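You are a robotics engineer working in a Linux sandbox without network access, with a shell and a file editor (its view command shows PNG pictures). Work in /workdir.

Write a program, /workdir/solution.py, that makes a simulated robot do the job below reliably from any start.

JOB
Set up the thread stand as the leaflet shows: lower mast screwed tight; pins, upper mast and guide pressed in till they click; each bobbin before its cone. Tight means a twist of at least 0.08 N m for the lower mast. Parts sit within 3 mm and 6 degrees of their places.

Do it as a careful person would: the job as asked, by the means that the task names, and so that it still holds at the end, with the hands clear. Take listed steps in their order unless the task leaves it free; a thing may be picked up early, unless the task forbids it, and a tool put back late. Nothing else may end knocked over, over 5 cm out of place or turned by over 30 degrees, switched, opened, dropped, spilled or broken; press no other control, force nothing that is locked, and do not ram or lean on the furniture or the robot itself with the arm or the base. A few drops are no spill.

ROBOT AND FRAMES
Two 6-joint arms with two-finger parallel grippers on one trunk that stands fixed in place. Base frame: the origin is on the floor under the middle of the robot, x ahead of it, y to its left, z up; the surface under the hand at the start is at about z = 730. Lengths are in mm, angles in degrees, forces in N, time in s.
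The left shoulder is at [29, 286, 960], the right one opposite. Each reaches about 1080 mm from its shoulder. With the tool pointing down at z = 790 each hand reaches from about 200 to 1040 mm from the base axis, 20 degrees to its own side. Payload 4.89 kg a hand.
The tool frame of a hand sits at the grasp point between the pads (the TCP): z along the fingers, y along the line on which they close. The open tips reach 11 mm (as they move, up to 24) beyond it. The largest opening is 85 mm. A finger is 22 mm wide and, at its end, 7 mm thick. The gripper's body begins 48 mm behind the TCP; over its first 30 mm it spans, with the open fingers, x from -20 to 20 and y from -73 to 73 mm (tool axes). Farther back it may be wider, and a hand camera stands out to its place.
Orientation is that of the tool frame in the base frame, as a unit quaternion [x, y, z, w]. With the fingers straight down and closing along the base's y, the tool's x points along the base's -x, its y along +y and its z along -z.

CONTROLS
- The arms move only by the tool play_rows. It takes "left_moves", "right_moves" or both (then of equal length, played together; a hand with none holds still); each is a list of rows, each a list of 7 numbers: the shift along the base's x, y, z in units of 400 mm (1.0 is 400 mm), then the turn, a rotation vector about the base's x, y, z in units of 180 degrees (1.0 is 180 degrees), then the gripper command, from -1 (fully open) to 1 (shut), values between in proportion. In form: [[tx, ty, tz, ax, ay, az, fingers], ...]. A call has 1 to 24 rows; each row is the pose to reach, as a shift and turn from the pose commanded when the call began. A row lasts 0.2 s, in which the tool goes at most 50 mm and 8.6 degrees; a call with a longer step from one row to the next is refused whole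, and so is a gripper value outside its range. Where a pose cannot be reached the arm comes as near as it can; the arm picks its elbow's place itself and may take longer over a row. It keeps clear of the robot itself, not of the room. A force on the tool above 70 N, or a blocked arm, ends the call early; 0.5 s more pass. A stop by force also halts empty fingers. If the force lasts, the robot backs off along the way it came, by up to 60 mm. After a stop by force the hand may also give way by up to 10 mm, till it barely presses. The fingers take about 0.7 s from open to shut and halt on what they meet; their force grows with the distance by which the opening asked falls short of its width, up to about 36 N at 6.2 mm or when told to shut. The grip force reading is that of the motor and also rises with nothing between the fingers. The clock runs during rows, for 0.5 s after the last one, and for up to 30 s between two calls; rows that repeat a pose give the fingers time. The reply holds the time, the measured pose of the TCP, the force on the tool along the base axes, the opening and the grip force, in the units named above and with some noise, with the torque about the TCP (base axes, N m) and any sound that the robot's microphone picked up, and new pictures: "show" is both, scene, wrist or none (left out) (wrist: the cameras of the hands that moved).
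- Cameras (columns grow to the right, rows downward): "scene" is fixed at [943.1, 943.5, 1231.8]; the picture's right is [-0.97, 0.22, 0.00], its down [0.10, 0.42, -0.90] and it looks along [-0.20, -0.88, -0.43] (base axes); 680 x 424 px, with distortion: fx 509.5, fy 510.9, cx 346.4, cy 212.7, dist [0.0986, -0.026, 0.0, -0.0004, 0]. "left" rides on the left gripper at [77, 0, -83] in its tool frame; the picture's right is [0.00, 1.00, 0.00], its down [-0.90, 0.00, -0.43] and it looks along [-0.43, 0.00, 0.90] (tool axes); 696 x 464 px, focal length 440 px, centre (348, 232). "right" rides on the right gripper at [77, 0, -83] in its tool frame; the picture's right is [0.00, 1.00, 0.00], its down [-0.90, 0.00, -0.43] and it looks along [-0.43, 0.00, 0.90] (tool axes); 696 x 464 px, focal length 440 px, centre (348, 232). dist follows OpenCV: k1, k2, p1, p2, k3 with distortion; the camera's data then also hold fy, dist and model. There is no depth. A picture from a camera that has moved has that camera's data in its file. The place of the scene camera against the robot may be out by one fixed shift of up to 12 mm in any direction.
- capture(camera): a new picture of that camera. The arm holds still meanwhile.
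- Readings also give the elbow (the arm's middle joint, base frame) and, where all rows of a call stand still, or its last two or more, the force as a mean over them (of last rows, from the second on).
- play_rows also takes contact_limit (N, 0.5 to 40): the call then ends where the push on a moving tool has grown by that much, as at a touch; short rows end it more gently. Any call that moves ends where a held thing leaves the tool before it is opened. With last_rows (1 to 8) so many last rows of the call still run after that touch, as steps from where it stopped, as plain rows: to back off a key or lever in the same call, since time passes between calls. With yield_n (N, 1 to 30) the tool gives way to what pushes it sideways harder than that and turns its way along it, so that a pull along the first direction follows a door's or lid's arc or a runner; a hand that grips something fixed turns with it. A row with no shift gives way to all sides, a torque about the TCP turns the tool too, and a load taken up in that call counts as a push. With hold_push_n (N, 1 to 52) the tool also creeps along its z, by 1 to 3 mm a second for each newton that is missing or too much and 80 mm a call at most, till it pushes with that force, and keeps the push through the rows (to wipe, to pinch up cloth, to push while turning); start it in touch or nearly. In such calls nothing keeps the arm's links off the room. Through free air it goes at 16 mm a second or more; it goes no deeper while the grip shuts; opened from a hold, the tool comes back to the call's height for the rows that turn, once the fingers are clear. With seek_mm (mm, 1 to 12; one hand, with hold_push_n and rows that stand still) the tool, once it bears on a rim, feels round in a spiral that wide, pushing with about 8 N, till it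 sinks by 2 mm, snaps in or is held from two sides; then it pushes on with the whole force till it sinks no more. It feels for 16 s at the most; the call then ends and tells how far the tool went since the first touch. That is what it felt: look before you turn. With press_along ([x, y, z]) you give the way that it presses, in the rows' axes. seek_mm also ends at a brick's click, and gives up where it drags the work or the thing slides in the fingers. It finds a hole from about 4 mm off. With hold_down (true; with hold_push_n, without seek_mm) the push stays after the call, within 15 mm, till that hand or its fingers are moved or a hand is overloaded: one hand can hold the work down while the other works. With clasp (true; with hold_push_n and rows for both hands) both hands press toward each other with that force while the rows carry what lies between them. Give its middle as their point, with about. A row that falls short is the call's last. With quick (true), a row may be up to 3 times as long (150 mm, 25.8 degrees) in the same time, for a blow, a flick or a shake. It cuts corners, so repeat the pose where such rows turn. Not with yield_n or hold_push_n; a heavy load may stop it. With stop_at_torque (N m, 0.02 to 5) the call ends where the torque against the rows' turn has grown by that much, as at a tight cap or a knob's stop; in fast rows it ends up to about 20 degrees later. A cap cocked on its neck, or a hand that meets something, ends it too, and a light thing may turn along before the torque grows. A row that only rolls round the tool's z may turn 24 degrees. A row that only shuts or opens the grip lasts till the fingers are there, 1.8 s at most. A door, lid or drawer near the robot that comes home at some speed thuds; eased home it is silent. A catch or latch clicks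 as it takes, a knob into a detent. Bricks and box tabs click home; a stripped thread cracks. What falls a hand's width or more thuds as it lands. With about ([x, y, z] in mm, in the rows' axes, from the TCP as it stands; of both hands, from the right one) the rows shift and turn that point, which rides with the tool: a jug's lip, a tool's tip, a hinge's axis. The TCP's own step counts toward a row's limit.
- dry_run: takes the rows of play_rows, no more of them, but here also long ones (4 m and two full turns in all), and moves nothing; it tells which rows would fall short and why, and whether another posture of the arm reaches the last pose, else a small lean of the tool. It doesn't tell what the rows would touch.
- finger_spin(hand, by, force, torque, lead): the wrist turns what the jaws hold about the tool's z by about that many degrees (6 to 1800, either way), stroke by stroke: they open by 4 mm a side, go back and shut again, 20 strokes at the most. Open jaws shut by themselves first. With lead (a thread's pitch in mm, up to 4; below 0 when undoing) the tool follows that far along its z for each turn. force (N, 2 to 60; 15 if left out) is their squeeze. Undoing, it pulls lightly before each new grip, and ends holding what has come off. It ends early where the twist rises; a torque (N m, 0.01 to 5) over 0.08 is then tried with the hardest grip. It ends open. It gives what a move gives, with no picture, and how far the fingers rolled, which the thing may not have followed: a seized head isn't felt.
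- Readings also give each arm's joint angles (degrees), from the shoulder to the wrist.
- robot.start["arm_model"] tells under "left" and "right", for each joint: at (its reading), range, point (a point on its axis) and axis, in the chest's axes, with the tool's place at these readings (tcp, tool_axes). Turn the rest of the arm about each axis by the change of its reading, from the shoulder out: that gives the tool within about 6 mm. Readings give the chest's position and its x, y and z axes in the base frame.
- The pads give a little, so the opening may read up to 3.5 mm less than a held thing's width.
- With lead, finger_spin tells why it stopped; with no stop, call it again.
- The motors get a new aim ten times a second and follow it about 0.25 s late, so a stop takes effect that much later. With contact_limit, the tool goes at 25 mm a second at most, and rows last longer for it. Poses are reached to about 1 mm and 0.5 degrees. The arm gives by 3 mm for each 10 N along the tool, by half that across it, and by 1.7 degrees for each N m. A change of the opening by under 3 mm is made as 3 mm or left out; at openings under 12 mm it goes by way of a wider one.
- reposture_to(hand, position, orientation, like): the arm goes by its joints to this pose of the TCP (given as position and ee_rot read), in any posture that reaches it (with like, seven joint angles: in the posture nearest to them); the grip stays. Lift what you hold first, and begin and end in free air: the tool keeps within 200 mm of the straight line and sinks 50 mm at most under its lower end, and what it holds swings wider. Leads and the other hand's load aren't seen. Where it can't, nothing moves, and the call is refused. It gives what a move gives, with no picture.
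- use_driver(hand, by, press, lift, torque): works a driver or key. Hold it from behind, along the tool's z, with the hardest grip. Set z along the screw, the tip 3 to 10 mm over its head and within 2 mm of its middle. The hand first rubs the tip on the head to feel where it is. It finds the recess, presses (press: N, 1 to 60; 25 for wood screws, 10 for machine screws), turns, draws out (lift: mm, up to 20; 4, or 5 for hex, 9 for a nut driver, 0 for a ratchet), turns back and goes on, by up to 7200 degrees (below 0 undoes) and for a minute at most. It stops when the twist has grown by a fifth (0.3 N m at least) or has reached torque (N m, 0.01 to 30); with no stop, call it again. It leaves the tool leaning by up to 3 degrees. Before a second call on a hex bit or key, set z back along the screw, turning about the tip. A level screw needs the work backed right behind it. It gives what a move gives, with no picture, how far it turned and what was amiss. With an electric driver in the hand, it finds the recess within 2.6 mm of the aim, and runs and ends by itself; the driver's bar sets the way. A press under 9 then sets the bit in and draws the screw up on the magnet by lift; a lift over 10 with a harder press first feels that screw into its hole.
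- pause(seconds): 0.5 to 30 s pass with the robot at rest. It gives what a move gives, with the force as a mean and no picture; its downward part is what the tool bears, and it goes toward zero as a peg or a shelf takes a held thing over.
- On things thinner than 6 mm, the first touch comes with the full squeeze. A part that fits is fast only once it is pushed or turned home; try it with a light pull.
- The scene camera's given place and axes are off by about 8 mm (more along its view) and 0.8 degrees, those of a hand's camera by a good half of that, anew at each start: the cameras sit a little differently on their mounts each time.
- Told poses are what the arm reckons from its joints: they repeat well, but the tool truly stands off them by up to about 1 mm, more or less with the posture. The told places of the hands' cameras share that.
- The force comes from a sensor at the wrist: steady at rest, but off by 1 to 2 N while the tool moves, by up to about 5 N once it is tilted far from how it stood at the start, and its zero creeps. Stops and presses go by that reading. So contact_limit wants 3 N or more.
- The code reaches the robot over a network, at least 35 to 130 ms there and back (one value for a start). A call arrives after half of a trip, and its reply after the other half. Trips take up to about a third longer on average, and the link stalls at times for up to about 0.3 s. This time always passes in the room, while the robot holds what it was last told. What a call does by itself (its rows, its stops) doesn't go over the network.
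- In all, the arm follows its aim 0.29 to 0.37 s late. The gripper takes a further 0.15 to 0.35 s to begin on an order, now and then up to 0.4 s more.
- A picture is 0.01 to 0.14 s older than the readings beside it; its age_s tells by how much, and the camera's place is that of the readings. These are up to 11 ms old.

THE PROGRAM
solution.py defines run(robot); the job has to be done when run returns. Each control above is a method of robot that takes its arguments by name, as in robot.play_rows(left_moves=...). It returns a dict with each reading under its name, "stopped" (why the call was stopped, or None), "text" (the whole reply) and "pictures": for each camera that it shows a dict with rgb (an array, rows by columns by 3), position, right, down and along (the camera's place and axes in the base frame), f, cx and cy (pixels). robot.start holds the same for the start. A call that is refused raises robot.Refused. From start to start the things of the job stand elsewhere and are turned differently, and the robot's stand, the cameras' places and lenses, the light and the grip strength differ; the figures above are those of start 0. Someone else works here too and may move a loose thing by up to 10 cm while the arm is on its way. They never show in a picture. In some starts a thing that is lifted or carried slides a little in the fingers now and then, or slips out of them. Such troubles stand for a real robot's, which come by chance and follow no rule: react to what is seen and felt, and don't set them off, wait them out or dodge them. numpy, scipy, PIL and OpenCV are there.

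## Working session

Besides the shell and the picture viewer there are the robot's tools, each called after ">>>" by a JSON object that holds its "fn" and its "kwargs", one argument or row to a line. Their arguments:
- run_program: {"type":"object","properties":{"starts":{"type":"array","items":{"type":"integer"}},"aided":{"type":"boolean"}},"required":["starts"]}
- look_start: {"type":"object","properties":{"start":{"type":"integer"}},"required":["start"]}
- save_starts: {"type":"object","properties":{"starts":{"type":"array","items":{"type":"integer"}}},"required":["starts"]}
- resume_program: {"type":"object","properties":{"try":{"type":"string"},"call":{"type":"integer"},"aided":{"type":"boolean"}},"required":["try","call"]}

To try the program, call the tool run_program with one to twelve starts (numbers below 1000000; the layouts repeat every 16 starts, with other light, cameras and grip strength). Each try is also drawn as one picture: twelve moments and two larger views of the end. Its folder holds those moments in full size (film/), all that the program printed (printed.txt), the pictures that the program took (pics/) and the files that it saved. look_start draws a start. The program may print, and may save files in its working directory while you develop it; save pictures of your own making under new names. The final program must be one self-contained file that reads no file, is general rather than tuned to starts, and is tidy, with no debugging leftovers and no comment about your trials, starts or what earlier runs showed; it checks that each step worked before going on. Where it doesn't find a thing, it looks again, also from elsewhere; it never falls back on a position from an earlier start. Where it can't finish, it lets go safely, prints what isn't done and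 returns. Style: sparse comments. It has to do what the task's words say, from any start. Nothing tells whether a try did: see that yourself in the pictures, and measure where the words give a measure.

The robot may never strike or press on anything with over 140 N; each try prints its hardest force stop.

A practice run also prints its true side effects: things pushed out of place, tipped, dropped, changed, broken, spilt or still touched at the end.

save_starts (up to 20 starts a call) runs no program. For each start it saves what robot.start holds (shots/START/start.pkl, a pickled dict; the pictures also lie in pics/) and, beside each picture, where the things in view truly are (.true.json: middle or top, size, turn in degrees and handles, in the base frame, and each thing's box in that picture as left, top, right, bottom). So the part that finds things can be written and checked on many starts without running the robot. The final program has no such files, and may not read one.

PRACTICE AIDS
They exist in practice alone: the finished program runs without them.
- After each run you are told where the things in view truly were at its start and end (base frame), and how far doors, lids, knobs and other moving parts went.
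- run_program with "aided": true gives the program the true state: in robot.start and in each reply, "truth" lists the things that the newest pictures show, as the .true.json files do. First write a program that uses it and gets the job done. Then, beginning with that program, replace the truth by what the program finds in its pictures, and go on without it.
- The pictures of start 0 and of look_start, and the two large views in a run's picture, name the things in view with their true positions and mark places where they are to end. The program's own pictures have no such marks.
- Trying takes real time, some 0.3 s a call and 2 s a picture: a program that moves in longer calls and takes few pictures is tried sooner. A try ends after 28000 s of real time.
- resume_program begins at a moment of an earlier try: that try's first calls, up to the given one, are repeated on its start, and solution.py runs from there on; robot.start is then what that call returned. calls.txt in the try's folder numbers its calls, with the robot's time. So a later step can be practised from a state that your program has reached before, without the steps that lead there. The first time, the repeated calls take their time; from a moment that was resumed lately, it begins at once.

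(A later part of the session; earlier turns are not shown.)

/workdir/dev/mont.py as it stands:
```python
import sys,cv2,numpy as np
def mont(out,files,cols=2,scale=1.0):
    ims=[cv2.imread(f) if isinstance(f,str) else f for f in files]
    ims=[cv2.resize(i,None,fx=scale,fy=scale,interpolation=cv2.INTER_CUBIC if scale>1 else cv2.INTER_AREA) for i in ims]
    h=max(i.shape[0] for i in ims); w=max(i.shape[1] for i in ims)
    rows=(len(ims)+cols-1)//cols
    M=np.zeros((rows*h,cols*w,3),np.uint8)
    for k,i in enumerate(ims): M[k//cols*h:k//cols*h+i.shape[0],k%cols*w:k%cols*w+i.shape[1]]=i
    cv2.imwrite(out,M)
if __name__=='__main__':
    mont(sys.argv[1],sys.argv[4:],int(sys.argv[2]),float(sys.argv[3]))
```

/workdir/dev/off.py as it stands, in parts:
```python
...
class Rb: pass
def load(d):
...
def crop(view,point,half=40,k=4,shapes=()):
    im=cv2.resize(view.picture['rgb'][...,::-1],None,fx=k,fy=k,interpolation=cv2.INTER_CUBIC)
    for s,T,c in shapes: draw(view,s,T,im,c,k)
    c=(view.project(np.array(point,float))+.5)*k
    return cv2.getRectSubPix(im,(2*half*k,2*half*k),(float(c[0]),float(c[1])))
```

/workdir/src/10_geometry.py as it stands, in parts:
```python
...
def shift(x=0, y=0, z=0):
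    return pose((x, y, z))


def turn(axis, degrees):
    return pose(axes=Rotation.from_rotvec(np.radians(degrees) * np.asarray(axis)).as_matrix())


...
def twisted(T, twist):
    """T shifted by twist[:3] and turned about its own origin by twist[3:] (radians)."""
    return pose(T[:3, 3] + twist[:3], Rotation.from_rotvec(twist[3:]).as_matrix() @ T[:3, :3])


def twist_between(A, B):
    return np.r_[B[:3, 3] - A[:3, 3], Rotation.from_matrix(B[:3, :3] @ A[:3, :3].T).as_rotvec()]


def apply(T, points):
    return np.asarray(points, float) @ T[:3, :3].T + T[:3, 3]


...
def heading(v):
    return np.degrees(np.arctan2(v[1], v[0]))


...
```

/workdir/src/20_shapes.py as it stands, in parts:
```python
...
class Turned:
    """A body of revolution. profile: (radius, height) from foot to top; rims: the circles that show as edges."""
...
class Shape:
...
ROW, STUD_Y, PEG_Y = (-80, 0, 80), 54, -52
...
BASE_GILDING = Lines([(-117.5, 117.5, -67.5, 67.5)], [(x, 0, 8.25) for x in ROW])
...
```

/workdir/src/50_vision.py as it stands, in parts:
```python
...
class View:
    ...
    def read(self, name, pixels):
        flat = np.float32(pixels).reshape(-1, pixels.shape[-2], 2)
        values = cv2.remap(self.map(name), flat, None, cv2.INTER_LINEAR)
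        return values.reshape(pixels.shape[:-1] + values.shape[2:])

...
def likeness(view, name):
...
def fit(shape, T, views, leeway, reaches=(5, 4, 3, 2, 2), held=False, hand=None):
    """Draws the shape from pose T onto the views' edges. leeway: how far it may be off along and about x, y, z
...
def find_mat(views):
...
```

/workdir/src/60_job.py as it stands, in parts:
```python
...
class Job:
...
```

>>> {"fn": "run_program", "kwargs": {
  "starts": [32,34,35,37,38,40,42,43,44,47]
}}

```text
start 32: the program ran to its end; ended at 59 s after 35 calls; force stops 0; side effects: none; picture: runs/010_start32/film.png
truly, at the start (base frame, mm): stand base middle [725.0, 124.0, 754.0], turned -135.0 degrees; cone holder middle [840.0, 263.0, 759.0], turned -131.0 degrees; red thread cone middle [515.0, -262.0, 786.0], turned -139.0 degrees; spool cap middle [471.0, 97.0, 740.0], turned -7.0 degrees; red wound bobbin middle [866.0, 81.0, 745.0], turned -135.0 degrees; cone holder middle [996.0, 401.0, 759.0], turned 120.0 degrees; cream thread cone middle [857.0, 386.0, 786.0], turned -113.0 degrees; spool cap middle [634.0, 230.0, 749.0], turned -163.0 degrees; cream wound bobbin middle [762.0, -32.0, 745.0], turned -150.0 degrees; cone holder middle [561.0, 136.0, 759.0], turned -40.0 degrees; teal thread cone middle [899.0, 227.0, 786.0], turned 45.0 degrees; spool cap middle [721.0, 288.0, 749.0], turned -56.0 degrees; teal wound bobbin middle [750.0, -78.0, 745.0], turned -18.0 degrees; spool pin middle [1040.0, 240.0, 802.0], turned -135.0 degrees; spool pin middle [1001.0, 201.0, 802.0], turned -135.0 degrees; spool pin middle [962.0, 162.0, 802.0], turned -135.0 degrees
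truly, at the end (base frame, mm): stand base middle [725.0, 124.0, 754.0], turned -135.0 degrees; cone holder middle [840.0, 263.0, 759.0], turned -131.0 degrees; red thread cone middle [515.0, -262.0, 786.0], turned -139.0 degrees; spool cap middle [471.0, 97.0, 740.0], turned -7.0 degrees; red wound bobbin middle [866.0, 81.0, 745.0], turned -135.0 degrees; cone holder middle [996.0, 401.0, 759.0], turned 120.0 degrees; cream thread cone middle [857.0, 386.0, 786.0], turned -113.0 degrees; spool cap middle [634.0, 230.0, 749.0], turned -163.0 degrees; cream wound bobbin middle [762.0, -32.0, 745.0], turned -150.0 degrees; cone holder middle [561.0, 136.0, 759.0], turned -40.0 degrees; teal thread cone middle [899.0, 227.0, 786.0], turned 45.0 degrees; spool cap middle [721.0, 288.0, 749.0], turned -56.0 degrees; teal wound bobbin middle [750.0, -78.0, 745.0], turned -18.0 degrees; spool pin middle [1040.0, 240.0, 802.0], turned -135.0 degrees; spool pin middle [1001.0, 201.0, 802.0], turned -135.0 degrees; spool pin middle [962.0, 162.0, 802.0], turned -135.0 degrees
base 0.93 rough [ 16.  16. -17.] mat [  1.  29. -19.]
calib left 6 0.9 [-3.7932e+00  1.7087e+00  3.6015e+00 -3.1000e-03 -1.6000e-03  7.0000e-03] [724.6  123.89 754.45] -134.91
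mat 0.5 [ -0.   25.4 -18.9] 0.06 17
real 46 s, cpu 7 s

start 34: the program ran to its end; ended at 66 s after 36 calls; force stops 0; side effects: none; picture: runs/010_start34/film.png
truly, at the start (base frame, mm): stand base middle [425.0, 550.0, 754.0], turned -90.0 degrees; cone holder middle [375.0, 739.0, 759.0], turned -35.0 degrees; red thread cone middle [295.0, 570.0, 786.0], turned 152.0 degrees; spool cap middle [508.0, 352.0, 749.0], turned 105.0 degrees; red wound bobbin middle [551.0, 428.0, 745.0], turned -41.0 degrees; cone holder middle [331.0, 876.0, 759.0], turned -34.0 degrees; cream thread cone middle [444.0, 896.0, 786.0], turned -135.0 degrees; spool cap middle [662.0, 268.0, 740.0], turned 4.0 degrees; cream wound bobbin middle [555.0, 500.0, 745.0], turned -90.0 degrees; cone holder middle [296.0, 676.0, 759.0], turned 94.0 degrees; teal thread cone middle [490.0, 756.0, 786.0], turned 8.0 degrees; spool cap middle [273.0, 371.0, 745.0], turned -75.0 degrees; teal wound bobbin middle [471.0, 699.0, 745.0], turned -149.0 degrees; spool pin middle [565.0, 855.0, 802.0], turned -90.0 degrees; spool pin middle [565.0, 800.0, 802.0], turned -90.0 degrees; spool pin middle [565.0, 745.0, 802.0], turned -90.0 degrees
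truly, at the end (base frame, mm): stand base middle [425.0, 550.0, 754.0], turned -90.0 degrees; cone holder middle [375.0, 739.0, 759.0], turned -35.0 degrees; red thread cone middle [295.0, 570.0, 786.0], turned 152.0 degrees; spool cap middle [508.0, 352.0, 749.0], turned 105.0 degrees; red wound bobbin middle [551.0, 428.0, 745.0], turned -41.0 degrees; cone holder middle [331.0, 876.0, 759.0], turned -34.0 degrees; cream thread cone middle [444.0, 896.0, 786.0], turned -135.0 degrees; spool cap middle [662.0, 268.0, 740.0], turned 4.0 degrees; cream wound bobbin middle [555.0, 500.0, 745.0], turned -90.0 degrees; cone holder middle [296.0, 676.0, 759.0], turned 94.0 degrees; teal thread cone middle [490.0, 756.0, 786.0], turned 8.0 degrees; spool cap middle [273.0, 371.0, 745.0], turned -75.0 degrees; teal wound bobbin middle [471.0, 699.0, 745.0], turned -149.0 degrees; spool pin middle [565.0, 855.0, 802.0], turned -90.0 degrees; spool pin middle [565.0, 800.0, 802.0], turned -90.0 degrees; spool pin middle [565.0, 745.0, 802.0], turned -90.0 degrees
base 0.98 rough [-10.  26.  -9.] mat [  1.  25. -20.]
calib left 6 0.97 [ 5.8220e-01 -2.1049e+00 -6.2822e+00 -1.5000e-03  1.1000e-03  2.3000e-03] [425.46 550.44 754.68] -90.19
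mat 0.56 [ -0.7  25.1 -19.2] 0.02 17
real 61 s, cpu 7 s

start 35: the program ran to its end; ended at 71 s after 36 calls; force stops 0; side effects: none; picture: runs/010_start35/film.png
truly, at the start (base frame, mm): stand base middle [747.0, 93.0, 754.0], turned -134.0 degrees; cone holder middle [856.0, 241.0, 759.0], turned -134.0 degrees; red thread cone middle [540.0, -291.0, 786.0], turned -169.0 degrees; spool cap middle [679.0, -140.0, 749.0], turned 174.0 degrees; red wound bobbin middle [978.0, 171.0, 745.0], turned 49.0 degrees; cone holder middle [665.0, 227.0, 756.0], turned -69.0 degrees; cream thread cone middle [953.0, 392.0, 786.0], turned 167.0 degrees; spool cap middle [650.0, -265.0, 749.0], turned -173.0 degrees; cream wound bobbin middle [745.0, -74.0, 745.0], turned -129.0 degrees; cone holder middle [881.0, 310.0, 759.0], turned -143.0 degrees; teal thread cone middle [940.0, 206.0, 786.0], turned -134.0 degrees; spool cap middle [576.0, 93.0, 749.0], turned -53.0 degrees; teal wound bobbin middle [848.0, 10.0, 745.0], turned -134.0 degrees; spool pin middle [1060.0, 215.0, 802.0], turned -134.0 degrees; spool pin middle [1022.0, 176.0, 802.0], turned -134.0 degrees; spool pin middle [984.0, 136.0, 802.0], turned -134.0 degrees
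truly, at the end (base frame, mm): stand base middle [747.0, 93.0, 754.0], turned -134.0 degrees; cone holder middle [856.0, 241.0, 759.0], turned -134.0 degrees; red thread cone middle [540.0, -291.0, 786.0], turned -169.0 degrees; spool cap middle [679.0, -140.0, 749.0], turned 174.0 degrees; red wound bobbin middle [978.0, 171.0, 745.0], turned 49.0 degrees; cone holder middle [665.0, 227.0, 756.0], turned -69.0 degrees; cream thread cone middle [953.0, 392.0, 786.0], turned 167.0 degrees; spool cap middle [650.0, -265.0, 749.0], turned -173.0 degrees; cream wound bobbin middle [745.0, -74.0, 745.0], turned -129.0 degrees; cone holder middle [881.0, 310.0, 759.0], turned -143.0 degrees; teal thread cone middle [940.0, 206.0, 786.0], turned -134.0 degrees; spool cap middle [576.0, 93.0, 749.0], turned -53.0 degrees; teal wound bobbin middle [848.0, 10.0, 745.0], turned -134.0 degrees; spool pin middle [1060.0, 215.0, 802.0], turned -134.0 degrees; spool pin middle [1022.0, 176.0, 802.0], turned -134.0 degrees; spool pin middle [984.0, 136.0, 802.0], turned -134.0 degrees
base 0.85 rough [ 11.  31. -16.] mat [  4.  25. -22.]
calib left 6 0.89 [-1.1155 -0.6999  1.0831  0.0088 -0.0012 -0.    ] [747.81  93.57 754.77] -133.9
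mat 0.55 [  0.1  25.  -19.7] 0.06 17
real 58 s, cpu 7 s

start 37: the program ran to its end; ended at 71 s after 35 calls; force stops 0; side effects: none; picture: runs/010_start37/film.png
truly, at the start (base frame, mm): stand base middle [760.0, 88.0, 754.0], turned -135.0 degrees; cone holder middle [876.0, 224.0, 759.0], turned 65.0 degrees; red thread cone middle [567.0, 89.0, 786.0], turned -135.0 degrees; spool cap middle [650.0, -128.0, 749.0], turned -62.0 degrees; red wound bobbin middle [902.0, 46.0, 745.0], turned -135.0 degrees; cone holder middle [919.0, 382.0, 759.0], turned -134.0 degrees; cream thread cone middle [1048.0, 335.0, 786.0], turned -140.0 degrees; spool cap middle [706.0, 245.0, 746.0], turned -32.0 degrees; cream wound bobbin middle [769.0, -84.0, 745.0], turned 162.0 degrees; cone holder middle [814.0, 358.0, 756.0], turned 10.0 degrees; teal thread cone middle [955.0, 198.0, 786.0], turned -135.0 degrees; spool cap middle [722.0, -122.0, 749.0], turned 166.0 degrees; teal wound bobbin middle [859.0, 4.0, 745.0], turned -135.0 degrees; spool pin middle [1075.0, 205.0, 802.0], turned -135.0 degrees; spool pin middle [1036.0, 166.0, 802.0], turned -135.0 degrees; spool pin middle [997.0, 127.0, 802.0], turned -135.0 degrees
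truly, at the end (base frame, mm): stand base middle [760.0, 88.0, 754.0], turned -135.0 degrees; cone holder middle [876.0, 224.0, 759.0], turned 65.0 degrees; red thread cone middle [567.0, 89.0, 786.0], turned -135.0 degrees; spool cap middle [650.0, -128.0, 749.0], turned -62.0 degrees; red wound bobbin middle [902.0, 46.0, 745.0], turned -135.0 degrees; cone holder middle [919.0, 382.0, 759.0], turned -134.0 degrees; cream thread cone middle [1048.0, 335.0, 786.0], turned -140.0 degrees; spool cap middle [706.0, 245.0, 746.0], turned -32.0 degrees; cream wound bobbin middle [769.0, -84.0, 745.0], turned 162.0 degrees; cone holder middle [814.0, 358.0, 756.0], turned 10.0 degrees; teal thread cone middle [955.0, 198.0, 786.0], turned -135.0 degrees; spool cap middle [722.0, -122.0, 749.0], turned 166.0 degrees; teal wound bobbin middle [859.0, 4.0, 745.0], turned -135.0 degrees; spool pin middle [1075.0, 205.0, 802.0], turned -135.0 degrees; spool pin middle [1036.0, 166.0, 802.0], turned -135.0 degrees; spool pin middle [997.0, 127.0, 802.0], turned -135.0 degrees
base 0.96 rough [  4.  12. -12.] mat [  0.  25. -22.]
calib left 6 0.93 [ 3.3099e+00  5.2973e+00 -3.8907e+00  1.0300e-02  1.4000e-03  1.5800e-02] [759.29  88.66 754.05] -135.66
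mat 0.46 [ -0.6  25.1 -18.8] 0.39 17
real 62 s, cpu 7 s

start 38: the program ran to its end; ended at 68 s after 36 calls; force stops 0; side effects: none; picture: runs/010_start38/film.png
truly, at the start (base frame, mm): stand base middle [425.0, 550.0, 754.0], turned -90.0 degrees; cone holder middle [400.0, 732.0, 759.0], turned -90.0 degrees; red thread cone middle [475.0, 360.0, 786.0], turned -54.0 degrees; spool cap middle [323.0, 590.0, 749.0], turned -82.0 degrees; red wound bobbin middle [578.0, 423.0, 745.0], turned -12.0 degrees; cone holder middle [569.0, 947.0, 759.0], turned 55.0 degrees; cream thread cone middle [443.0, 930.0, 786.0], turned 26.0 degrees; spool cap middle [296.0, 533.0, 749.0], turned 138.0 degrees; cream wound bobbin middle [490.0, 710.0, 745.0], turned 94.0 degrees; cone holder middle [352.0, 844.0, 759.0], turned 66.0 degrees; teal thread cone middle [485.0, 765.0, 786.0], turned -90.0 degrees; spool cap middle [605.0, 249.0, 749.0], turned -142.0 degrees; teal wound bobbin middle [555.0, 560.0, 745.0], turned -90.0 degrees; spool pin middle [565.0, 855.0, 802.0], turned -90.0 degrees; spool pin middle [565.0, 800.0, 802.0], turned -90.0 degrees; spool pin middle [565.0, 745.0, 802.0], turned -90.0 degrees
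truly, at the end (base frame, mm): stand base middle [425.0, 550.0, 754.0], turned -90.0 degrees; cone holder middle [400.0, 732.0, 759.0], turned -90.0 degrees; red thread cone middle [475.0, 360.0, 786.0], turned -54.0 degrees; spool cap middle [323.0, 590.0, 749.0], turned -82.0 degrees; red wound bobbin middle [578.0, 423.0, 745.0], turned -12.0 degrees; cone holder middle [569.0, 947.0, 759.0], turned 55.0 degrees; cream thread cone middle [443.0, 930.0, 786.0], turned 26.0 degrees; spool cap middle [296.0, 533.0, 749.0], turned 138.0 degrees; cream wound bobbin middle [490.0, 710.0, 745.0], turned 94.0 degrees; cone holder middle [352.0, 844.0, 759.0], turned 66.0 degrees; teal thread cone middle [485.0, 765.0, 786.0], turned -90.0 degrees; spool cap middle [605.0, 249.0, 749.0], turned -142.0 degrees; teal wound bobbin middle [555.0, 560.0, 745.0], turned -90.0 degrees; spool pin middle [565.0, 855.0, 802.0], turned -90.0 degrees; spool pin middle [565.0, 800.0, 802.0], turned -90.0 degrees; spool pin middle [565.0, 745.0, 802.0], turned -90.0 degrees
base 1.0 rough [  3.  48. -21.] mat [ -1.  27. -20.]
calib left 6 0.97 [ 2.4380e-01  1.3602e+00  7.0637e+00 -7.0000e-03  1.7000e-03 -6.5000e-03] [425.46 549.62 754.49] -89.71
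mat 0.59 [ -0.1  25.4 -19.3] -0.16 17
real 54 s, cpu 8 s

start 40: the program ran to its end; ended at 66 s after 36 calls; force stops 0; side effects: none; picture: runs/010_start40/film.png
truly, at the start (base frame, mm): stand base middle [725.0, 53.0, 754.0], turned -135.0 degrees; cone holder middle [836.0, 199.0, 759.0], turned -135.0 degrees; red thread cone middle [682.0, -204.0, 786.0], turned -43.0 degrees; spool cap middle [498.0, -258.0, 749.0], turned 134.0 degrees; red wound bobbin middle [753.0, -138.0, 745.0], turned -179.0 degrees; cone holder middle [973.0, 225.0, 759.0], turned 108.0 degrees; cream thread cone middle [1040.0, 277.0, 786.0], turned -9.0 degrees; spool cap middle [680.0, 162.0, 749.0], turned 24.0 degrees; cream wound bobbin middle [731.0, -93.0, 745.0], turned -64.0 degrees; cone holder middle [770.0, 315.0, 756.0], turned 156.0 degrees; teal thread cone middle [908.0, 133.0, 786.0], turned 60.0 degrees; spool cap middle [437.0, -168.0, 749.0], turned -169.0 degrees; teal wound bobbin middle [824.0, -32.0, 745.0], turned -135.0 degrees; spool pin middle [1039.0, 169.0, 802.0], turned -135.0 degrees; spool pin middle [1001.0, 131.0, 802.0], turned -135.0 degrees; spool pin middle [962.0, 92.0, 802.0], turned -135.0 degrees
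truly, at the end (base frame, mm): stand base middle [725.0, 53.0, 754.0], turned -135.0 degrees; cone holder middle [836.0, 199.0, 759.0], turned -135.0 degrees; red thread cone middle [682.0, -204.0, 786.0], turned -43.0 degrees; spool cap middle [498.0, -258.0, 749.0], turned 134.0 degrees; red wound bobbin middle [753.0, -138.0, 745.0], turned -179.0 degrees; cone holder middle [973.0, 225.0, 759.0], turned 108.0 degrees; cream thread cone middle [1040.0, 277.0, 786.0], turned -9.0 degrees; spool cap middle [680.0, 162.0, 749.0], turned 24.0 degrees; cream wound bobbin middle [731.0, -93.0, 745.0], turned -64.0 degrees; cone holder middle [770.0, 315.0, 756.0], turned 156.0 degrees; teal thread cone middle [908.0, 133.0, 786.0], turned 60.0 degrees; spool cap middle [437.0, -168.0, 749.0], turned -169.0 degrees; teal wound bobbin middle [824.0, -32.0, 745.0], turned -135.0 degrees; spool pin middle [1039.0, 169.0, 802.0], turned -135.0 degrees; spool pin middle [1001.0, 131.0, 802.0], turned -135.0 degrees; spool pin middle [962.0, 92.0, 802.0], turned -135.0 degrees
base 0.99 rough [156.  -9. -10.] mat [  0.  22. -15.]
calib right 6 0.96 [ 2.2879e+00 -3.4977e+00 -2.9211e+00  8.1000e-03  9.0000e-04  6.6000e-03] [725.59  51.95 753.88] -134.99
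mat 0.57 [ -1.2  25.1 -19.1] -0.09 17
real 52 s, cpu 6 s

start 42: the program ran to its end; ended at 61 s after 35 calls; force stops 0; side effects: none; picture: runs/010_start42/film.png
truly, at the start (base frame, mm): stand base middle [725.0, 124.0, 754.0], turned -135.0 degrees; cone holder middle [836.0, 270.0, 759.0], turned -135.0 degrees; red thread cone middle [702.0, -276.0, 777.0], turned -26.0 degrees; spool cap middle [569.0, 181.0, 746.0], turned 120.0 degrees; red wound bobbin middle [750.0, -21.0, 745.0], turned 180.0 degrees; cone holder middle [887.0, 396.0, 759.0], turned 91.0 degrees; cream thread cone middle [975.0, 286.0, 786.0], turned 97.0 degrees; spool cap middle [535.0, 146.0, 746.0], turned -158.0 degrees; cream wound bobbin middle [766.0, -59.0, 745.0], turned 131.0 degrees; cone holder middle [777.0, 387.0, 757.0], turned 75.0 degrees; teal thread cone middle [928.0, 208.0, 786.0], turned -10.0 degrees; spool cap middle [446.0, -121.0, 749.0], turned 7.0 degrees; teal wound bobbin middle [824.0, 39.0, 745.0], turned -135.0 degrees; spool pin middle [1040.0, 240.0, 802.0], turned -135.0 degrees; spool pin middle [1001.0, 201.0, 802.0], turned -135.0 degrees; spool pin middle [962.0, 162.0, 802.0], turned -135.0 degrees
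truly, at the end (base frame, mm): stand base middle [725.0, 124.0, 754.0], turned -135.0 degrees; cone holder middle [836.0, 270.0, 759.0], turned -135.0 degrees; red thread cone middle [702.0, -276.0, 777.0], turned -26.0 degrees; spool cap middle [569.0, 181.0, 746.0], turned 120.0 degrees; red wound bobbin middle [750.0, -21.0, 745.0], turned 180.0 degrees; cone holder middle [887.0, 396.0, 759.0], turned 91.0 degrees; cream thread cone middle [975.0, 286.0, 786.0], turned 97.0 degrees; spool cap middle [535.0, 146.0, 746.0], turned -158.0 degrees; cream wound bobbin middle [766.0, -59.0, 745.0], turned 131.0 degrees; cone holder middle [777.0, 387.0, 757.0], turned 75.0 degrees; teal thread cone middle [928.0, 208.0, 786.0], turned -10.0 degrees; spool cap middle [446.0, -121.0, 749.0], turned 7.0 degrees; teal wound bobbin middle [824.0, 39.0, 745.0], turned -135.0 degrees; spool pin middle [1040.0, 240.0, 802.0], turned -135.0 degrees; spool pin middle [1001.0, 201.0, 802.0], turned -135.0 degrees; spool pin middle [962.0, 162.0, 802.0], turned -135.0 degrees
base 0.97 rough [129.  19.  -7.] mat [  8.  26. -18.]
calib left 6 0.95 [-3.0313e+00 -1.5392e+00 -8.9222e+00 -2.8000e-03  1.0200e-02 -3.0000e-03] [725.11 124.19 754.33] -134.9
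mat 0.54 [ -0.3  25.4 -19.2] -0.03 17
real 45 s, cpu 7 s

start 43: the program ran to its end; ended at 65 s after 36 calls; force stops 0; side effects: none; picture: runs/010_start43/film.png
truly, at the start (base frame, mm): stand base middle [425.0, 550.0, 754.0], turned -90.0 degrees; cone holder middle [407.0, 721.0, 759.0], turned -15.0 degrees; red thread cone middle [579.0, 349.0, 786.0], turned -98.0 degrees; spool cap middle [366.0, 350.0, 749.0], turned -119.0 degrees; red wound bobbin middle [523.0, 712.0, 745.0], turned 105.0 degrees; cone holder middle [456.0, 947.0, 759.0], turned 113.0 degrees; cream thread cone middle [672.0, 838.0, 777.0], turned -159.0 degrees; spool cap middle [435.0, 336.0, 749.0], turned 18.0 degrees; cream wound bobbin middle [590.0, 467.0, 745.0], turned 40.0 degrees; cone holder middle [303.0, 832.0, 759.0], turned -122.0 degrees; teal thread cone middle [485.0, 765.0, 786.0], turned -90.0 degrees; spool cap middle [274.0, 624.0, 745.0], turned 115.0 degrees; teal wound bobbin middle [524.0, 465.0, 745.0], turned 172.0 degrees; spool pin middle [565.0, 855.0, 802.0], turned -90.0 degrees; spool pin middle [565.0, 800.0, 802.0], turned -90.0 degrees; spool pin middle [565.0, 745.0, 802.0], turned -90.0 degrees
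truly, at the end (base frame, mm): stand base middle [425.0, 550.0, 754.0], turned -90.0 degrees; cone holder middle [407.0, 721.0, 759.0], turned -15.0 degrees; red thread cone middle [579.0, 349.0, 786.0], turned -98.0 degrees; spool cap middle [366.0, 350.0, 749.0], turned -119.0 degrees; red wound bobbin middle [523.0, 712.0, 745.0], turned 105.0 degrees; cone holder middle [456.0, 947.0, 759.0], turned 113.0 degrees; cream thread cone middle [672.0, 838.0, 777.0], turned -159.0 degrees; spool cap middle [435.0, 336.0, 749.0], turned 18.0 degrees; cream wound bobbin middle [590.0, 467.0, 745.0], turned 40.0 degrees; cone holder middle [303.0, 832.0, 759.0], turned -122.0 degrees; teal thread cone middle [485.0, 765.0, 786.0], turned -90.0 degrees; spool cap middle [274.0, 624.0, 745.0], turned 115.0 degrees; teal wound bobbin middle [524.0, 465.0, 745.0], turned 172.0 degrees; spool pin middle [565.0, 855.0, 802.0], turned -90.0 degrees; spool pin middle [565.0, 800.0, 802.0], turned -90.0 degrees; spool pin middle [565.0, 745.0, 802.0], turned -90.0 degrees
base 0.99 rough [  9.  27. -14.] mat [  9.  30. -17.]
calib left 6 0.97 [ 3.3711e+00 -6.4820e+00 -1.2869e+00 -4.6000e-03  9.2000e-03  4.3000e-03] [424.41 550.01 754.58] -89.54
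mat 0.52 [  9.4  25.1 -19.4] -0.32 17
real 59 s, cpu 7 s

start 44: the program ran to its end; ended at 65 s after 36 calls; force stops 0; side effects: none; picture: runs/010_start44/film.png
truly, at the start (base frame, mm): stand base middle [461.0, 519.0, 754.0], turned -90.0 degrees; cone holder middle [435.0, 700.0, 759.0], turned -90.0 degrees; red thread cone middle [612.0, 124.0, 786.0], turned -150.0 degrees; spool cap middle [660.0, 211.0, 747.0], turned 99.0 degrees; red wound bobbin middle [591.0, 589.0, 745.0], turned -90.0 degrees; cone holder middle [428.0, 880.0, 759.0], turned -74.0 degrees; cream thread cone middle [355.0, 829.0, 786.0], turned -96.0 degrees; spool cap middle [365.0, 363.0, 749.0], turned -144.0 degrees; cream wound bobbin middle [578.0, 423.0, 745.0], turned -18.0 degrees; cone holder middle [540.0, 797.0, 759.0], turned -180.0 degrees; teal thread cone middle [509.0, 707.0, 786.0], turned 169.0 degrees; spool cap middle [335.0, 498.0, 749.0], turned 149.0 degrees; teal wound bobbin middle [619.0, 380.0, 745.0], turned 120.0 degrees; spool pin middle [600.0, 824.0, 802.0], turned -90.0 degrees; spool pin middle [600.0, 769.0, 802.0], turned -90.0 degrees; spool pin middle [600.0, 714.0, 802.0], turned -90.0 degrees
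truly, at the end (base frame, mm): stand base middle [461.0, 519.0, 754.0], turned -90.0 degrees; cone holder middle [435.0, 700.0, 759.0], turned -90.0 degrees; red thread cone middle [612.0, 124.0, 786.0], turned -150.0 degrees; spool cap middle [660.0, 211.0, 747.0], turned 99.0 degrees; red wound bobbin middle [591.0, 589.0, 745.0], turned -90.0 degrees; cone holder middle [428.0, 880.0, 759.0], turned -74.0 degrees; cream thread cone middle [355.0, 829.0, 786.0], turned -96.0 degrees; spool cap middle [365.0, 363.0, 749.0], turned -144.0 degrees; cream wound bobbin middle [578.0, 423.0, 745.0], turned -18.0 degrees; cone holder middle [540.0, 797.0, 759.0], turned -180.0 degrees; teal thread cone middle [509.0, 707.0, 786.0], turned 169.0 degrees; spool cap middle [335.0, 498.0, 749.0], turned 149.0 degrees; teal wound bobbin middle [619.0, 380.0, 745.0], turned 120.0 degrees; spool pin middle [600.0, 824.0, 802.0], turned -90.0 degrees; spool pin middle [600.0, 769.0, 802.0], turned -90.0 degrees; spool pin middle [600.0, 714.0, 802.0], turned -90.0 degrees
base 0.99 rough [ 3. 28. -7.] mat [  2.  27. -15.]
calib left 6 0.92 [-4.2316e+00 -7.6730e-01 -8.0323e+00  7.0000e-04 -2.0000e-03  3.4000e-03] [461.39 518.44 754.79] -90.02
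mat 0.58 [ -0.2  24.7 -18.9] 0.23 17
real 57 s, cpu 7 s

start 47: the program ran to its end; ended at 102 s after 49 calls; force stops 0; side effects: none; picture: runs/010_start47/film.png
truly, at the start (base frame, mm): stand base middle [425.0, 550.0, 754.0], turned -90.0 degrees; cone holder middle [400.0, 732.0, 759.0], turned -90.0 degrees; red thread cone middle [510.0, 358.0, 786.0], turned -134.0 degrees; spool cap middle [303.0, 354.0, 749.0], turned -85.0 degrees; red wound bobbin middle [588.0, 711.0, 745.0], turned 178.0 degrees; cone holder middle [700.0, 819.0, 750.0], turned 116.0 degrees; cream thread cone middle [597.0, 912.0, 786.0], turned -69.0 degrees; spool cap middle [613.0, 308.0, 749.0], turned -175.0 degrees; cream wound bobbin middle [592.0, 466.0, 745.0], turned 103.0 degrees; cone holder middle [293.0, 836.0, 759.0], turned 106.0 degrees; teal thread cone middle [511.0, 741.0, 786.0], turned 36.0 degrees; spool cap middle [263.0, 641.0, 740.0], turned -138.0 degrees; teal wound bobbin middle [555.0, 560.0, 745.0], turned -90.0 degrees; spool pin middle [565.0, 855.0, 802.0], turned -90.0 degrees; spool pin middle [565.0, 800.0, 802.0], turned -90.0 degrees; spool pin middle [565.0, 745.0, 802.0], turned -90.0 degrees
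truly, at the end (base frame, mm): stand base middle [425.0, 550.0, 754.0], turned -90.0 degrees; cone holder middle [400.0, 732.0, 759.0], turned -90.0 degrees; red thread cone middle [510.0, 358.0, 786.0], turned -134.0 degrees; spool cap middle [303.0, 354.0, 749.0], turned -85.0 degrees; red wound bobbin middle [588.0, 711.0, 745.0], turned 178.0 degrees; cone holder middle [700.0, 819.0, 750.0], turned 116.0 degrees; cream thread cone middle [597.0, 912.0, 786.0], turned -69.0 degrees; spool cap middle [613.0, 308.0, 749.0], turned -175.0 degrees; cream wound bobbin middle [592.0, 466.0, 745.0], turned 103.0 degrees; cone holder middle [293.0, 836.0, 759.0], turned 106.0 degrees; teal thread cone middle [511.0, 741.0, 786.0], turned 36.0 degrees; spool cap middle [263.0, 641.0, 740.0], turned -138.0 degrees; teal wound bobbin middle [555.0, 560.0, 745.0], turned -90.0 degrees; spool pin middle [565.0, 855.0, 802.0], turned -90.0 degrees; spool pin middle [565.0, 800.0, 802.0], turned -90.0 degrees; spool pin middle [565.0, 745.0, 802.0], turned -90.0 degrees
base 0.07 rough [  75. -300.  -16.] mat [-330.   93.  -15.]
calib right 6 0.02 [ 6.905e-01  9.780e-01 -4.112e-01 -1.500e-03  1.100e-03 -3.000e-04] [ 331.49 -382.64  756.95] -29.3
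mat 0.1 [-333.3   98.2  -14.2] -60.52 15
real 70 s, cpu 8 s
```

```bash
cd /workdir && cat > /tmp/a.py <<'E'
exec(open('/workdir/dev/off.py').read())
for d in sorted(glob.glob('runs/010*'))+sorted(glob.glob('runs/008*')):
  j,V,r=load(d); h=V[0].hand
  if '47' in d: continue
  s0=j.stand; m0=twist_between(np.eye(4),h.mount)
  s,sup=fit(BASE_GILDING,j.stand,V,(10,10,5,.05,.05,2),(4,3,2,2),hand=h)
  m=twist_between(np.eye(4),h.mount)
  print(d[5:],round(sup,2),s[:3,3],round(heading(s0[:3,0]),2),round(heading(s[:3,0]),2),(m-m0)[:3],np.degrees(m-m0)[3:])
j,V,r=load('runs/010_start47')
P=r['start']['pictures']
ims=[P[k]['rgb'][...,::-1] for k in P]+[cv2.cvtColor(np.uint8(255*likeness(View(P[k]),'blue')),cv2.COLOR_GRAY2BGR) for k in P]
mont('/tmp/m.png',ims,3,0.7)
E
python3 /tmp/a.py
```

```text
010_start32 0.87 [724.65 123.9  754.56] -134.91 -134.94 [-0.38  0.07  0.04] [0.   0.07 0.04]
010_start34 0.97 [425.47 550.47 754.72] -90.19 -90.03 [-0.02  0.2   0.02] [ 0.04  0.02 -0.17]
010_start35 0.83 [747.8   93.65 754.7 ] -133.9 -133.89 [0.28 0.66 0.24] [ 0.14 -0.05 -0.03]
010_start37 0.92 [759.35  88.68 753.99] -135.66 -135.05 [-0.1   0.08  0.4 ] [ 0.04  0.1  -0.6 ]
010_start38 0.95 [425.48 549.6  754.42] -89.71 -89.98 [ 0.61 -0.13  0.28] [-0.01 -0.15  0.25]
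010_start40 0.96 [725.55  51.99 754.01] -134.99 -135.03 [-0.01  0.13  0.09] [0.02 0.01 0.02]
010_start42 0.93 [725.17 124.28 754.4 ] -134.9 -134.95 [-0.82 -0.05  0.19] [-0.01  0.15  0.08]
010_start43 0.96 [424.33 549.93 754.44] -89.54 -89.95 [0.49 0.04 0.12] [ 0.01 -0.12  0.38]
010_start44 0.95 [461.37 518.46 754.6 ] -90.02 -89.75 [-0.39 -0.33  0.13] [-0.05  0.1  -0.27]
008_start1 0.91 [424.43 554.56 753.96] -89.71 -90.11 [ 0.98  0.29 -0.04] [ 0.03 -0.21  0.34]
008_start13 0.95 [724.89  53.19 754.25] -135.15 -135.0 [-0.19 -0.3   0.3 ] [-0.04  0.04 -0.12]
```

View /tmp/m.png

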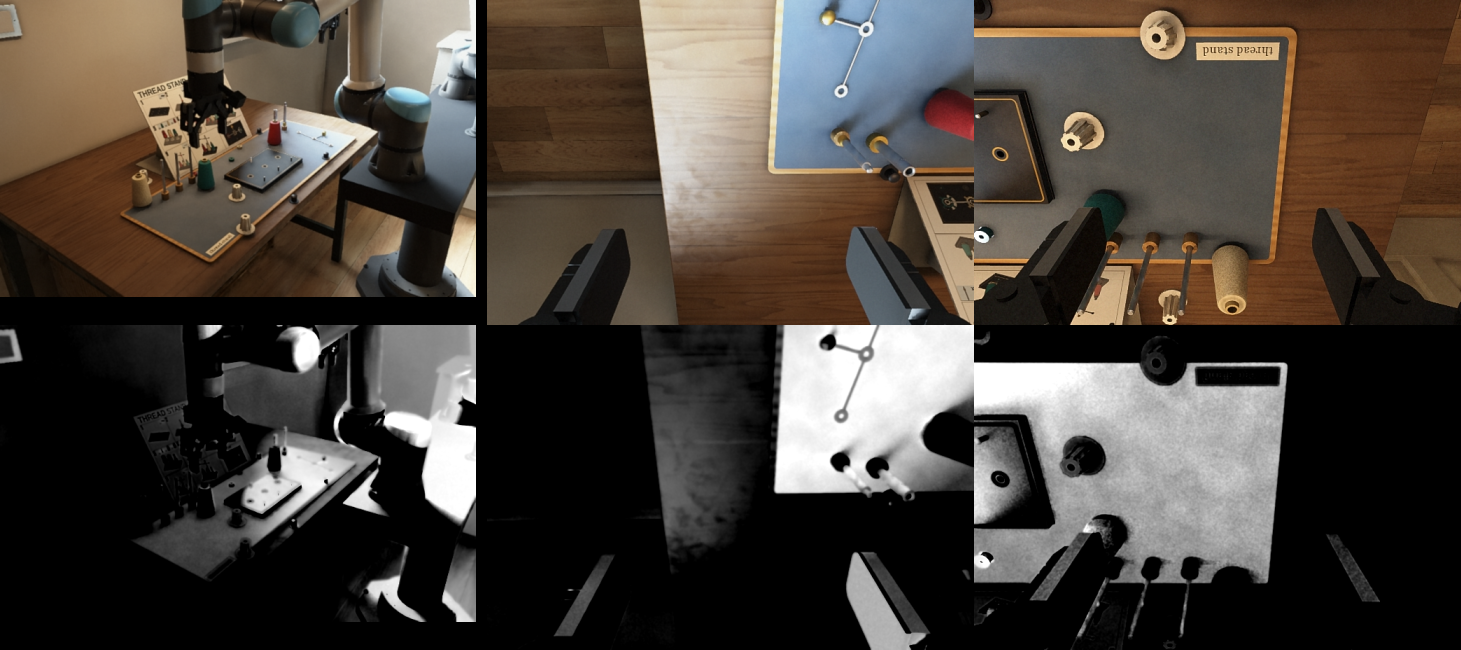

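```bash
cd /workdir && cat > /tmp/a.py <<'E'
exec(open('/workdir/dev/off.py').read())
import re
items=[]
for d in sorted(glob.glob('shots/*')):
    st=pickle.load(open(d+'/start.pkl','rb')); t=json.load(open(d+'/pics/000_scene.true.json'))['things']
    b=[x for x in t if x['name']=='stand base'][0]; items.append((d,st,shift(*b['centre'])@turn(Z,b['yaw'])))
for d in sorted(glob.glob('runs/010*')):
    r=pickle.load(open(d+'/rec.pkl','rb')); items.append((d,r['start'],r['stand'] if '47' not in d else shift(425,550,754)@turn(Z,-90)))
for d,st,S in items:
    rb=Rb(); rb.start=st; j=Job(rb); H={h.side:h for h in j.hands}
    V=[View(p,H.get(n)) for n,p in st['pictures'].items()]
    o=[]
    for vs in ([v for v in V if v.hand],V):
        m,q=find_mat(vs); D=inv(S)@m; o.append(f"{D[0,3]:5.0f} {D[1,3]-25:5.0f} {heading(D[:3,0]):4.0f} q{q:.2f}")
    print(d[-8:].ljust(9),' | '.join(o), st['left_position'][:2], st['right_position'][:2])
E
python3 /tmp/a.py
```

```text
shots/0      13    -4    1 q0.36 |    -1    -4    1 q0.50 [533.9, 172.0] [582.5, -181.3]
shots/1       4    -9    6 q0.38 |     4   -49   -0 q0.42 [207.0, 924.7] [471.8, 49.7]
shots/10     -1    -4    1 q0.32 |    -1    -4    1 q0.46 [525.8, 193.0] [532.6, -175.1]
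hots/100      0     0   -0 q0.37 |     0   -10   -0 q0.62 [207.3, 918.2] [560.7, 7.6]
ots/1000      6     2    5 q0.23 |    27     9   -1 q0.43 [642.0, 158.8] [673.8, -421.4]
ots/1001      0    -2   -0 q0.35 |    -7     5   -0 q0.48 [506.8, 237.8] [631.7, -285.3]
hots/101     -1     2    1 q0.43 |     6    -5    1 q0.36 [632.0, 230.4] [530.4, -181.9]
hots/102      0   -10   -0 q0.37 |     0   -40   -0 q0.41 [207.0, 922.0] [470.9, 59.5]
hots/103     10     0   -0 q0.35 |    10    20    2 q0.45 [349.4, 898.1] [560.8, 5.9]
shots/11      0     0   -0 q0.39 |    10     0   -0 q0.46 [350.4, 893.4] [560.2, 25.8]
shots/12     -1     4    2 q0.51 |    -1     4   -0 q0.57 [349.4, 902.1] [470.8, 58.9]
shots/13      6     2    1 q0.38 |    -8     2    1 q0.38 [681.8, 202.1] [576.3, -220.0]
shots/14      0    10   -0 q0.47 |     0   -10   -2 q0.57 [350.3, 891.4] [559.2, 36.1]
shots/15     10     0   -0 q0.45 |   -10   -20   -2 q0.45 [350.8, 888.8] [558.4, 46.3]
shots/16     -8     3    1 q0.49 |   169   -61   -1 q0.38 [629.0, 333.2] [526.6, -191.5]
shots/17     -6     1    2 q0.47 |     4   -39   -4 q0.35 [206.1, 924.3] [383.3, 62.9]
shots/18     10     0   -0 q0.43 |     0   -10   -0 q0.47 [206.9, 921.6] [468.1, 74.3]
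shots/2     240    -0   -0 q0.23 |     0   -10   -0 q0.47 [384.7, 485.6] [560.9, 5.6]
shots/29      6     2    1 q0.36 |    -1     9    1 q0.49 [646.1, 321.6] [616.6, -219.2]
shots/3      -7     1   -0 q0.46 |   -28   -20   -0 q0.46 [612.2, 244.0] [618.8, -298.3]
shots/32     -1    -4    1 q0.47 |    21   -12   -1 q0.52 [575.9, 286.1] [533.9, -171.1]
shots/4       0    10    2 q0.30 |    10    10    2 q0.44 [207.5, 919.5] [471.5, 50.5]
shots/45     -1    -5   -1 q0.36 |    -1    -5   -1 q0.52 [579.1, 254.0] [636.2, -286.7]
shots/5      13   -12    3 q0.39 |    -1   -12    1 q0.46 [582.4, 295.8] [533.0, -173.6]
ts/50003      0    -7    2 q0.45 |    -7   -14   -0 q0.55 [667.4, 285.2] [520.2, -209.1]
ts/50004      0    10    2 q0.38 |     0   -10   -0 q0.47 [207.6, 914.3] [472.4, 42.3]
shots/6       0     0   -0 q0.40 |     0    20    2 q0.47 [207.1, 915.7] [471.0, 52.7]
shots/7       0     0   -0 q0.47 |    10     0   -0 q0.44 [349.7, 896.8] [465.1, 91.7]
s/777777      4     1   -0 q0.39 |    -6   -19   -0 q0.58 [207.4, 913.6] [560.2, 16.0]
shots/8      13    -5    1 q0.36 |    27    -5   -1 q0.53 [619.8, 242.3] [673.0, -297.8]
shots/9      21   -10    2 q0.35 |   177   -13   -4 q0.36 [533.1, 173.0] [629.8, -278.2]
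s/999999      0     0   -0 q0.40 |    10   -10   -0 q0.50 [351.0, 886.3] [468.7, 73.4]
_start32     -1    -4    1 q0.47 |    20   -11   -1 q0.52 [575.9, 286.1] [533.9, -171.1]
_start34      0    -0    0 q0.28 |   -10    -0    0 q0.52 [207.6, 920.9] [560.4, 10.2]
_start35     -6     0   -0 q0.47 |     9     0   -0 q0.52 [675.1, 347.6] [519.2, -211.0]
_start37      5    -4    2 q0.33 |    -2   -11    2 q0.39 [556.9, 211.0] [537.7, -255.3]
_start38     -0    -0    2 q0.38 |    -0    20   -0 q0.38 [207.5, 916.6] [470.7, 55.4]
_start40     12    -6    3 q0.38 |   161   -28   -3 q0.36 [634.2, 163.2] [553.5, -286.1]
_start42     14    -4    1 q0.44 |   127    -5   -3 q0.40 [521.4, 206.2] [514.0, -223.5]
_start43     10    11   -0 q0.34 |    10    -9   -0 q0.52 [350.9, 889.4] [559.9, 27.3]
_start44     -2     4    0 q0.35 |    -2     4    0 q0.36 [360.2, 491.5] [553.4, 89.4]
_start47      0     0   -0 q0.38 |  1230  -200    6 q0.43 [350.5, 892.3] [469.7, 65.6]
```

```bash
cd /workdir && ls runs/005_start0 runs/010_start32 runs/010_start32/pics | head -80; sed -n 1,40p dev/e2.py; sed -n 1,30p dev/meas.py
```

```text
runs/005_start0:
bobA.pkl
bobA.png
bobB.pkl
bobB.png
cal_00.pkl
cal_00.png
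cal_01.pkl
cal_01.png
cal_02.pkl
cal_02.png
cal_03.pkl
cal_03.png
cal_04.pkl
cal_04.png
cal_05.pkl
cal_05.png
cal_06.pkl
cal_06.png
cal_07.pkl
cal_07.png
cal_08.pkl
cal_08.png
cal_09.pkl
cal_09.png
cal_10.pkl
cal_10.png
cal_11.pkl
cal_11.png
calls.txt
capA.pkl
capA.png
capB.pkl
capB.png
capC.pkl
capC.png
coneA.pkl
coneA.png
coneB.pkl
coneB.png
film
film.png
fing_00.pkl
fing_00.png
fing_10.pkl
fing_10.png
fing_25.pkl
fing_25.png
fing_40.pkl
fing_40.png
fing_55.pkl
fing_55.png
fing_70.pkl
fing_70.png
fing_85.pkl
fing_85.png
guideA.pkl
guideA.png
guideB.pkl
guideB.png
guideC.pkl
guideC.png
guideD.pkl
guideD.png
holdA.pkl
holdA.png
holdB.pkl
holdB.png
holdC.pkl
holdC.png
hole.pkl
hole.png
mastA.pkl
mastA.png
mastB.pkl
mastB.png
peg.pkl
peg.png
pics
pinA.pkl
def run(robot):
    x=X(robot)
    a=np.radians(-135); B=np.array([725,124,0.]); ex=np.array([np.cos(a),np.sin(a),0]); ey=np.array([-np.sin(a),np.cos(a),0]); ez=np.array([0,0,1.])
    W=lambda u,v,z:B+u*ex+v*ey+z*ez
    x.move('right',[350,-560,1100])
    h='left'; k=0
    for yaw,tilt,dist,off in [(-45,0,300,12),(-45,-25,350,0),(-45,20,280,10),(0,0,260,15),(45,0,260,15),(100,0,260,15),(130,-20,280,5),(45,-25,300,10),(-45,-35,280,5),(-100,0,260,15),(-150,0,260,15),(-150,-25,260,5),(-45,-15,450,5)]:
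        if goto(x,h,*view_pose(W(0,0,755),yaw,tilt,dist,off),zs=940):
            r=x.snap(h,'cal_%02d'%k); k+=1
            print(np.round(ik(h,x.p[h],x.R[h]),1),r['left_joint angles'])
    for name,u,v,z,yaw,tilt,dist in [('hole',0,0,755,-45,-10,150),('stud',0,58,762,-45,10,150),('peg',0,-50,760,-45,10,150),
        ('holdA',107,-124,765,-45,0,150),('holdB',107,-124,765,-45,25,150),('holdC',107,-124,765,-45,-20,160),
        ('capA',-11,-139,750,-45,0,150),('capB',-11,-139,750,-45,30,150),('capC',-11,-139,750,-45,-20,150),
        ('bobA',84,136,745,-45,-10,160),('bobB',84,136,745,-45,15,200),
        ('coneA',-279,-92,800,0,0,200),('coneB',-279,-92,790,0,35,190),
        ('pinA',-195,140,815,-30,20,230),('pinB',-195,140,865,-30,10,150),
        ('mastA',230,140,800,-75,25,200),('mastB',230,140,840,-75,0,150),('umastA',285,140,800,-75,30,200),('umastB',285,140,850,-75,10,150),('umastC',285,140,850,-95,-10,150),
        ('guideA',340,0,750,-45,0,230),('guideB',340,0,750,-85,30,220),('guideC',340,0,750,-140,25,220),('guideD',340,0,750,-45,-25,260)]:
        if goto(x,h,*view_pose(W(u,v,z),yaw,tilt,dist,5),zs=950): x.snap(h,name)
    goto(x,h,*view_pose(W(230,-40,740),-45,0,200,-15),zs=950)
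    for w in (85,70,55,40,25,10,0):
        x.move(h,g=1-2*w/85,hold=5); r=x.snap(h,'fing_%02d'%w); print(w,r['left_opening'])
import pickle,glob,cv2,numpy as np,sys
sys.path.insert(0,'/workdir/dev')
from mont import mont
from scipy.spatial.transform import Rotation as Rot
from scipy.optimize import least_squares
np.set_printoptions(precision=2,suppress=True,linewidth=160)
d='/workdir/runs/005_start0/'
x0=np.load('/tmp/x0.npy')
class V:
    def __init__(s,n):
        r=pickle.load(open(d+n+'.pkl','rb')); c=r['pictures']['left']; Rc=Rot.from_matrix(np.c_[c['right'],c['down'],c['along']]).as_matrix()
        s.n=n; s.rgb=c['rgb']; s.c=c['position']+Rc@x0[3:6]; s.R=Rc@Rot.from_rotvec(x0[:3]/100).as_matrix(); s.r=r
        CR=np.array([[0,1,0],[-0.9033,0,-0.429],[-0.429,0,0.9033]]).T
        s.Rt=Rc@CR.T; s.pt=c['position']-s.Rt@[77.1,0,-82.6]
    def proj(s,P):
        Q=(P-s.c)@s.R; return Q[...,:2]/Q[...,2:]*439.6+[348,232]
    def ray(s,uv):
        v=s.R@np.r_[(np.array(uv)-[348,232])/439.6,1]; return v/np.linalg.norm(v)
a=np.radians(x0[9]); ex=np.array([np.cos(a),np.sin(a),0]); ey=np.array([-ex[1],ex[0],0]); ez=np.array([0,0,1.]); B=np.r_[x0[6:8],0]
W=lambda u,v,z:B+u*ex+v*ey+z*ez
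def UV(P): return np.array([(P-B)@ex,(P-B)@ey,P[2]])
def tri(obs):
    A=0;b=0
    for v,uv in obs:
        r=v.ray(uv); M=np.eye(3)-np.outer(r,r); A=A+M; b=b+M@v.c
    return np.linalg.solve(A,b)
def side(v,P,rr,z0,z1,s=8):
    "picture of the vertical plane through P that faces the camera, mm grid"
    e1=v.c-P; e1[2]=0; e1/=np.linalg.norm(e1); e2=np.cross(ez,e1)
    A,Z=np.meshgrid(np.arange(-rr,rr,1/s),np.arange(z1,z0,-1/s))
```

```bash
cd /workdir && cat >> src/20_shapes.py <<'E'
LOWER_MAST = Shape(Turned([(12.7, 0), (12.7, 16), (7, 16), (7, 100)], [(12.7, 16), (7, 16), (7, 100), (4.3, 100)]))
PIN = Shape(Turned([(4, 0), (4, 124.8), (2.8, 126)], [(2.8, 126)]))
HOLDER = Shape(Turned([(24, 0), (24, 3), (15, 3), (11.5, 40)], [(24, 0), (24, 3), (4.1, 40)]))
CONE = Shape(Turned([(23, 0), (27.3, 7), (18.4, 87), (8.6, 89), (8.6, 95)], [(18.4, 87), (8.6, 95), (5.7, 95)]))
CAP = Shape(Turned([(14, 0), (14, 2.5), (8.4, 2.5), (8.4, 19), (4, 21)], [(14, 0), (14, 2.5), (8.4, 19)]))
BOBBIN = Shape(Turned([(10, 0), (10, 11)], [(10, 0), (10, 11), (3.6, 11)]))
UPPER_MAST = Shape(Turned([(4, 0), (4, 18), (7, 18), (7, 32), (5, 32), (5, 104), (3.4, 104), (3.4, 116)],
                          [(7, 32), (5, 104), (3, 116)]))
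EYE = [(8.8, 0), (8.8, 3)], [(8.8, 3), (4.2, 3)]
GUIDE = Shape(Turned([(8.3, 0), (8.3, 15), (4, 18)], [(8.3, 0), (8.3, 14)]),
              Turned([(1.5, 8), (1.5, 45)], place=shift(z=1.5) @ turn(X, 90)),
              *[Turned([(1.5, 9), (1.5, 71)], place=shift(0, -54, 1.5) @ turn(Y, a)) for a in (90, -90)],
              *[Turned(*EYE, shift(x, -54)) for x in ROW])
E
cat > /tmp/a.py <<'E'
exec(open('/workdir/dev/off.py').read())
x0=np.load('/tmp/x0.npy')
class H: side='left'; mount=twisted(np.eye(4),np.r_[x0[3:6],x0[:3]/100]); opening=85
def V(n): return View(pickle.load(open('runs/005_start0/'+n+'.pkl','rb'))['pictures']['left'],H)
S=shift(x0[6],x0[7],738.4)@turn(Z,x0[9])
ims=[]
for sh,uv,names,h,half in ((HOLDER,(107,-124),['holdA','holdB','holdC'],20,100),(CAP,(-11,-139),['capA','capB','capC'],10,60),(BOBBIN,(84,136),['bobA','bobB'],6,50),(CONE,None,['coneA','coneB'],50,150)):
    vs=[V(n) for n in names]
    T=S@shift(*uv) if uv else shift(857,386,738.4)
    T,s=fit(sh,T,vs,(5,5,2,.1,.1,.1),(10,7,5,3,2,2)); print(names,s,apply(inv(S),T[:3,3]))
    for v in vs: ims.append(cv2.resize(crop(v,apply(T,[0,0,h]),half,3,[(sh,T,(0,0,255))]),(360,360),interpolation=cv2.INTER_AREA))
mont('/tmp/m.png',ims,4,1)
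E
python3 /tmp/a.py
```

```text
['holdA', 'holdB', 'holdC'] 0.8574154518842998 [ 107.09 -123.87    0.02]
['capA', 'capB', 'capC'] 0.8334743524178143 [ -11.04 -139.1     0.11]
['bobA', 'bobB'] 0.8191732580579458 [ 83.98 136.13  -0.39]
['coneA', 'coneB'] 0.7561377387047913 [-278.91  -92.11   -0.1 ]
```

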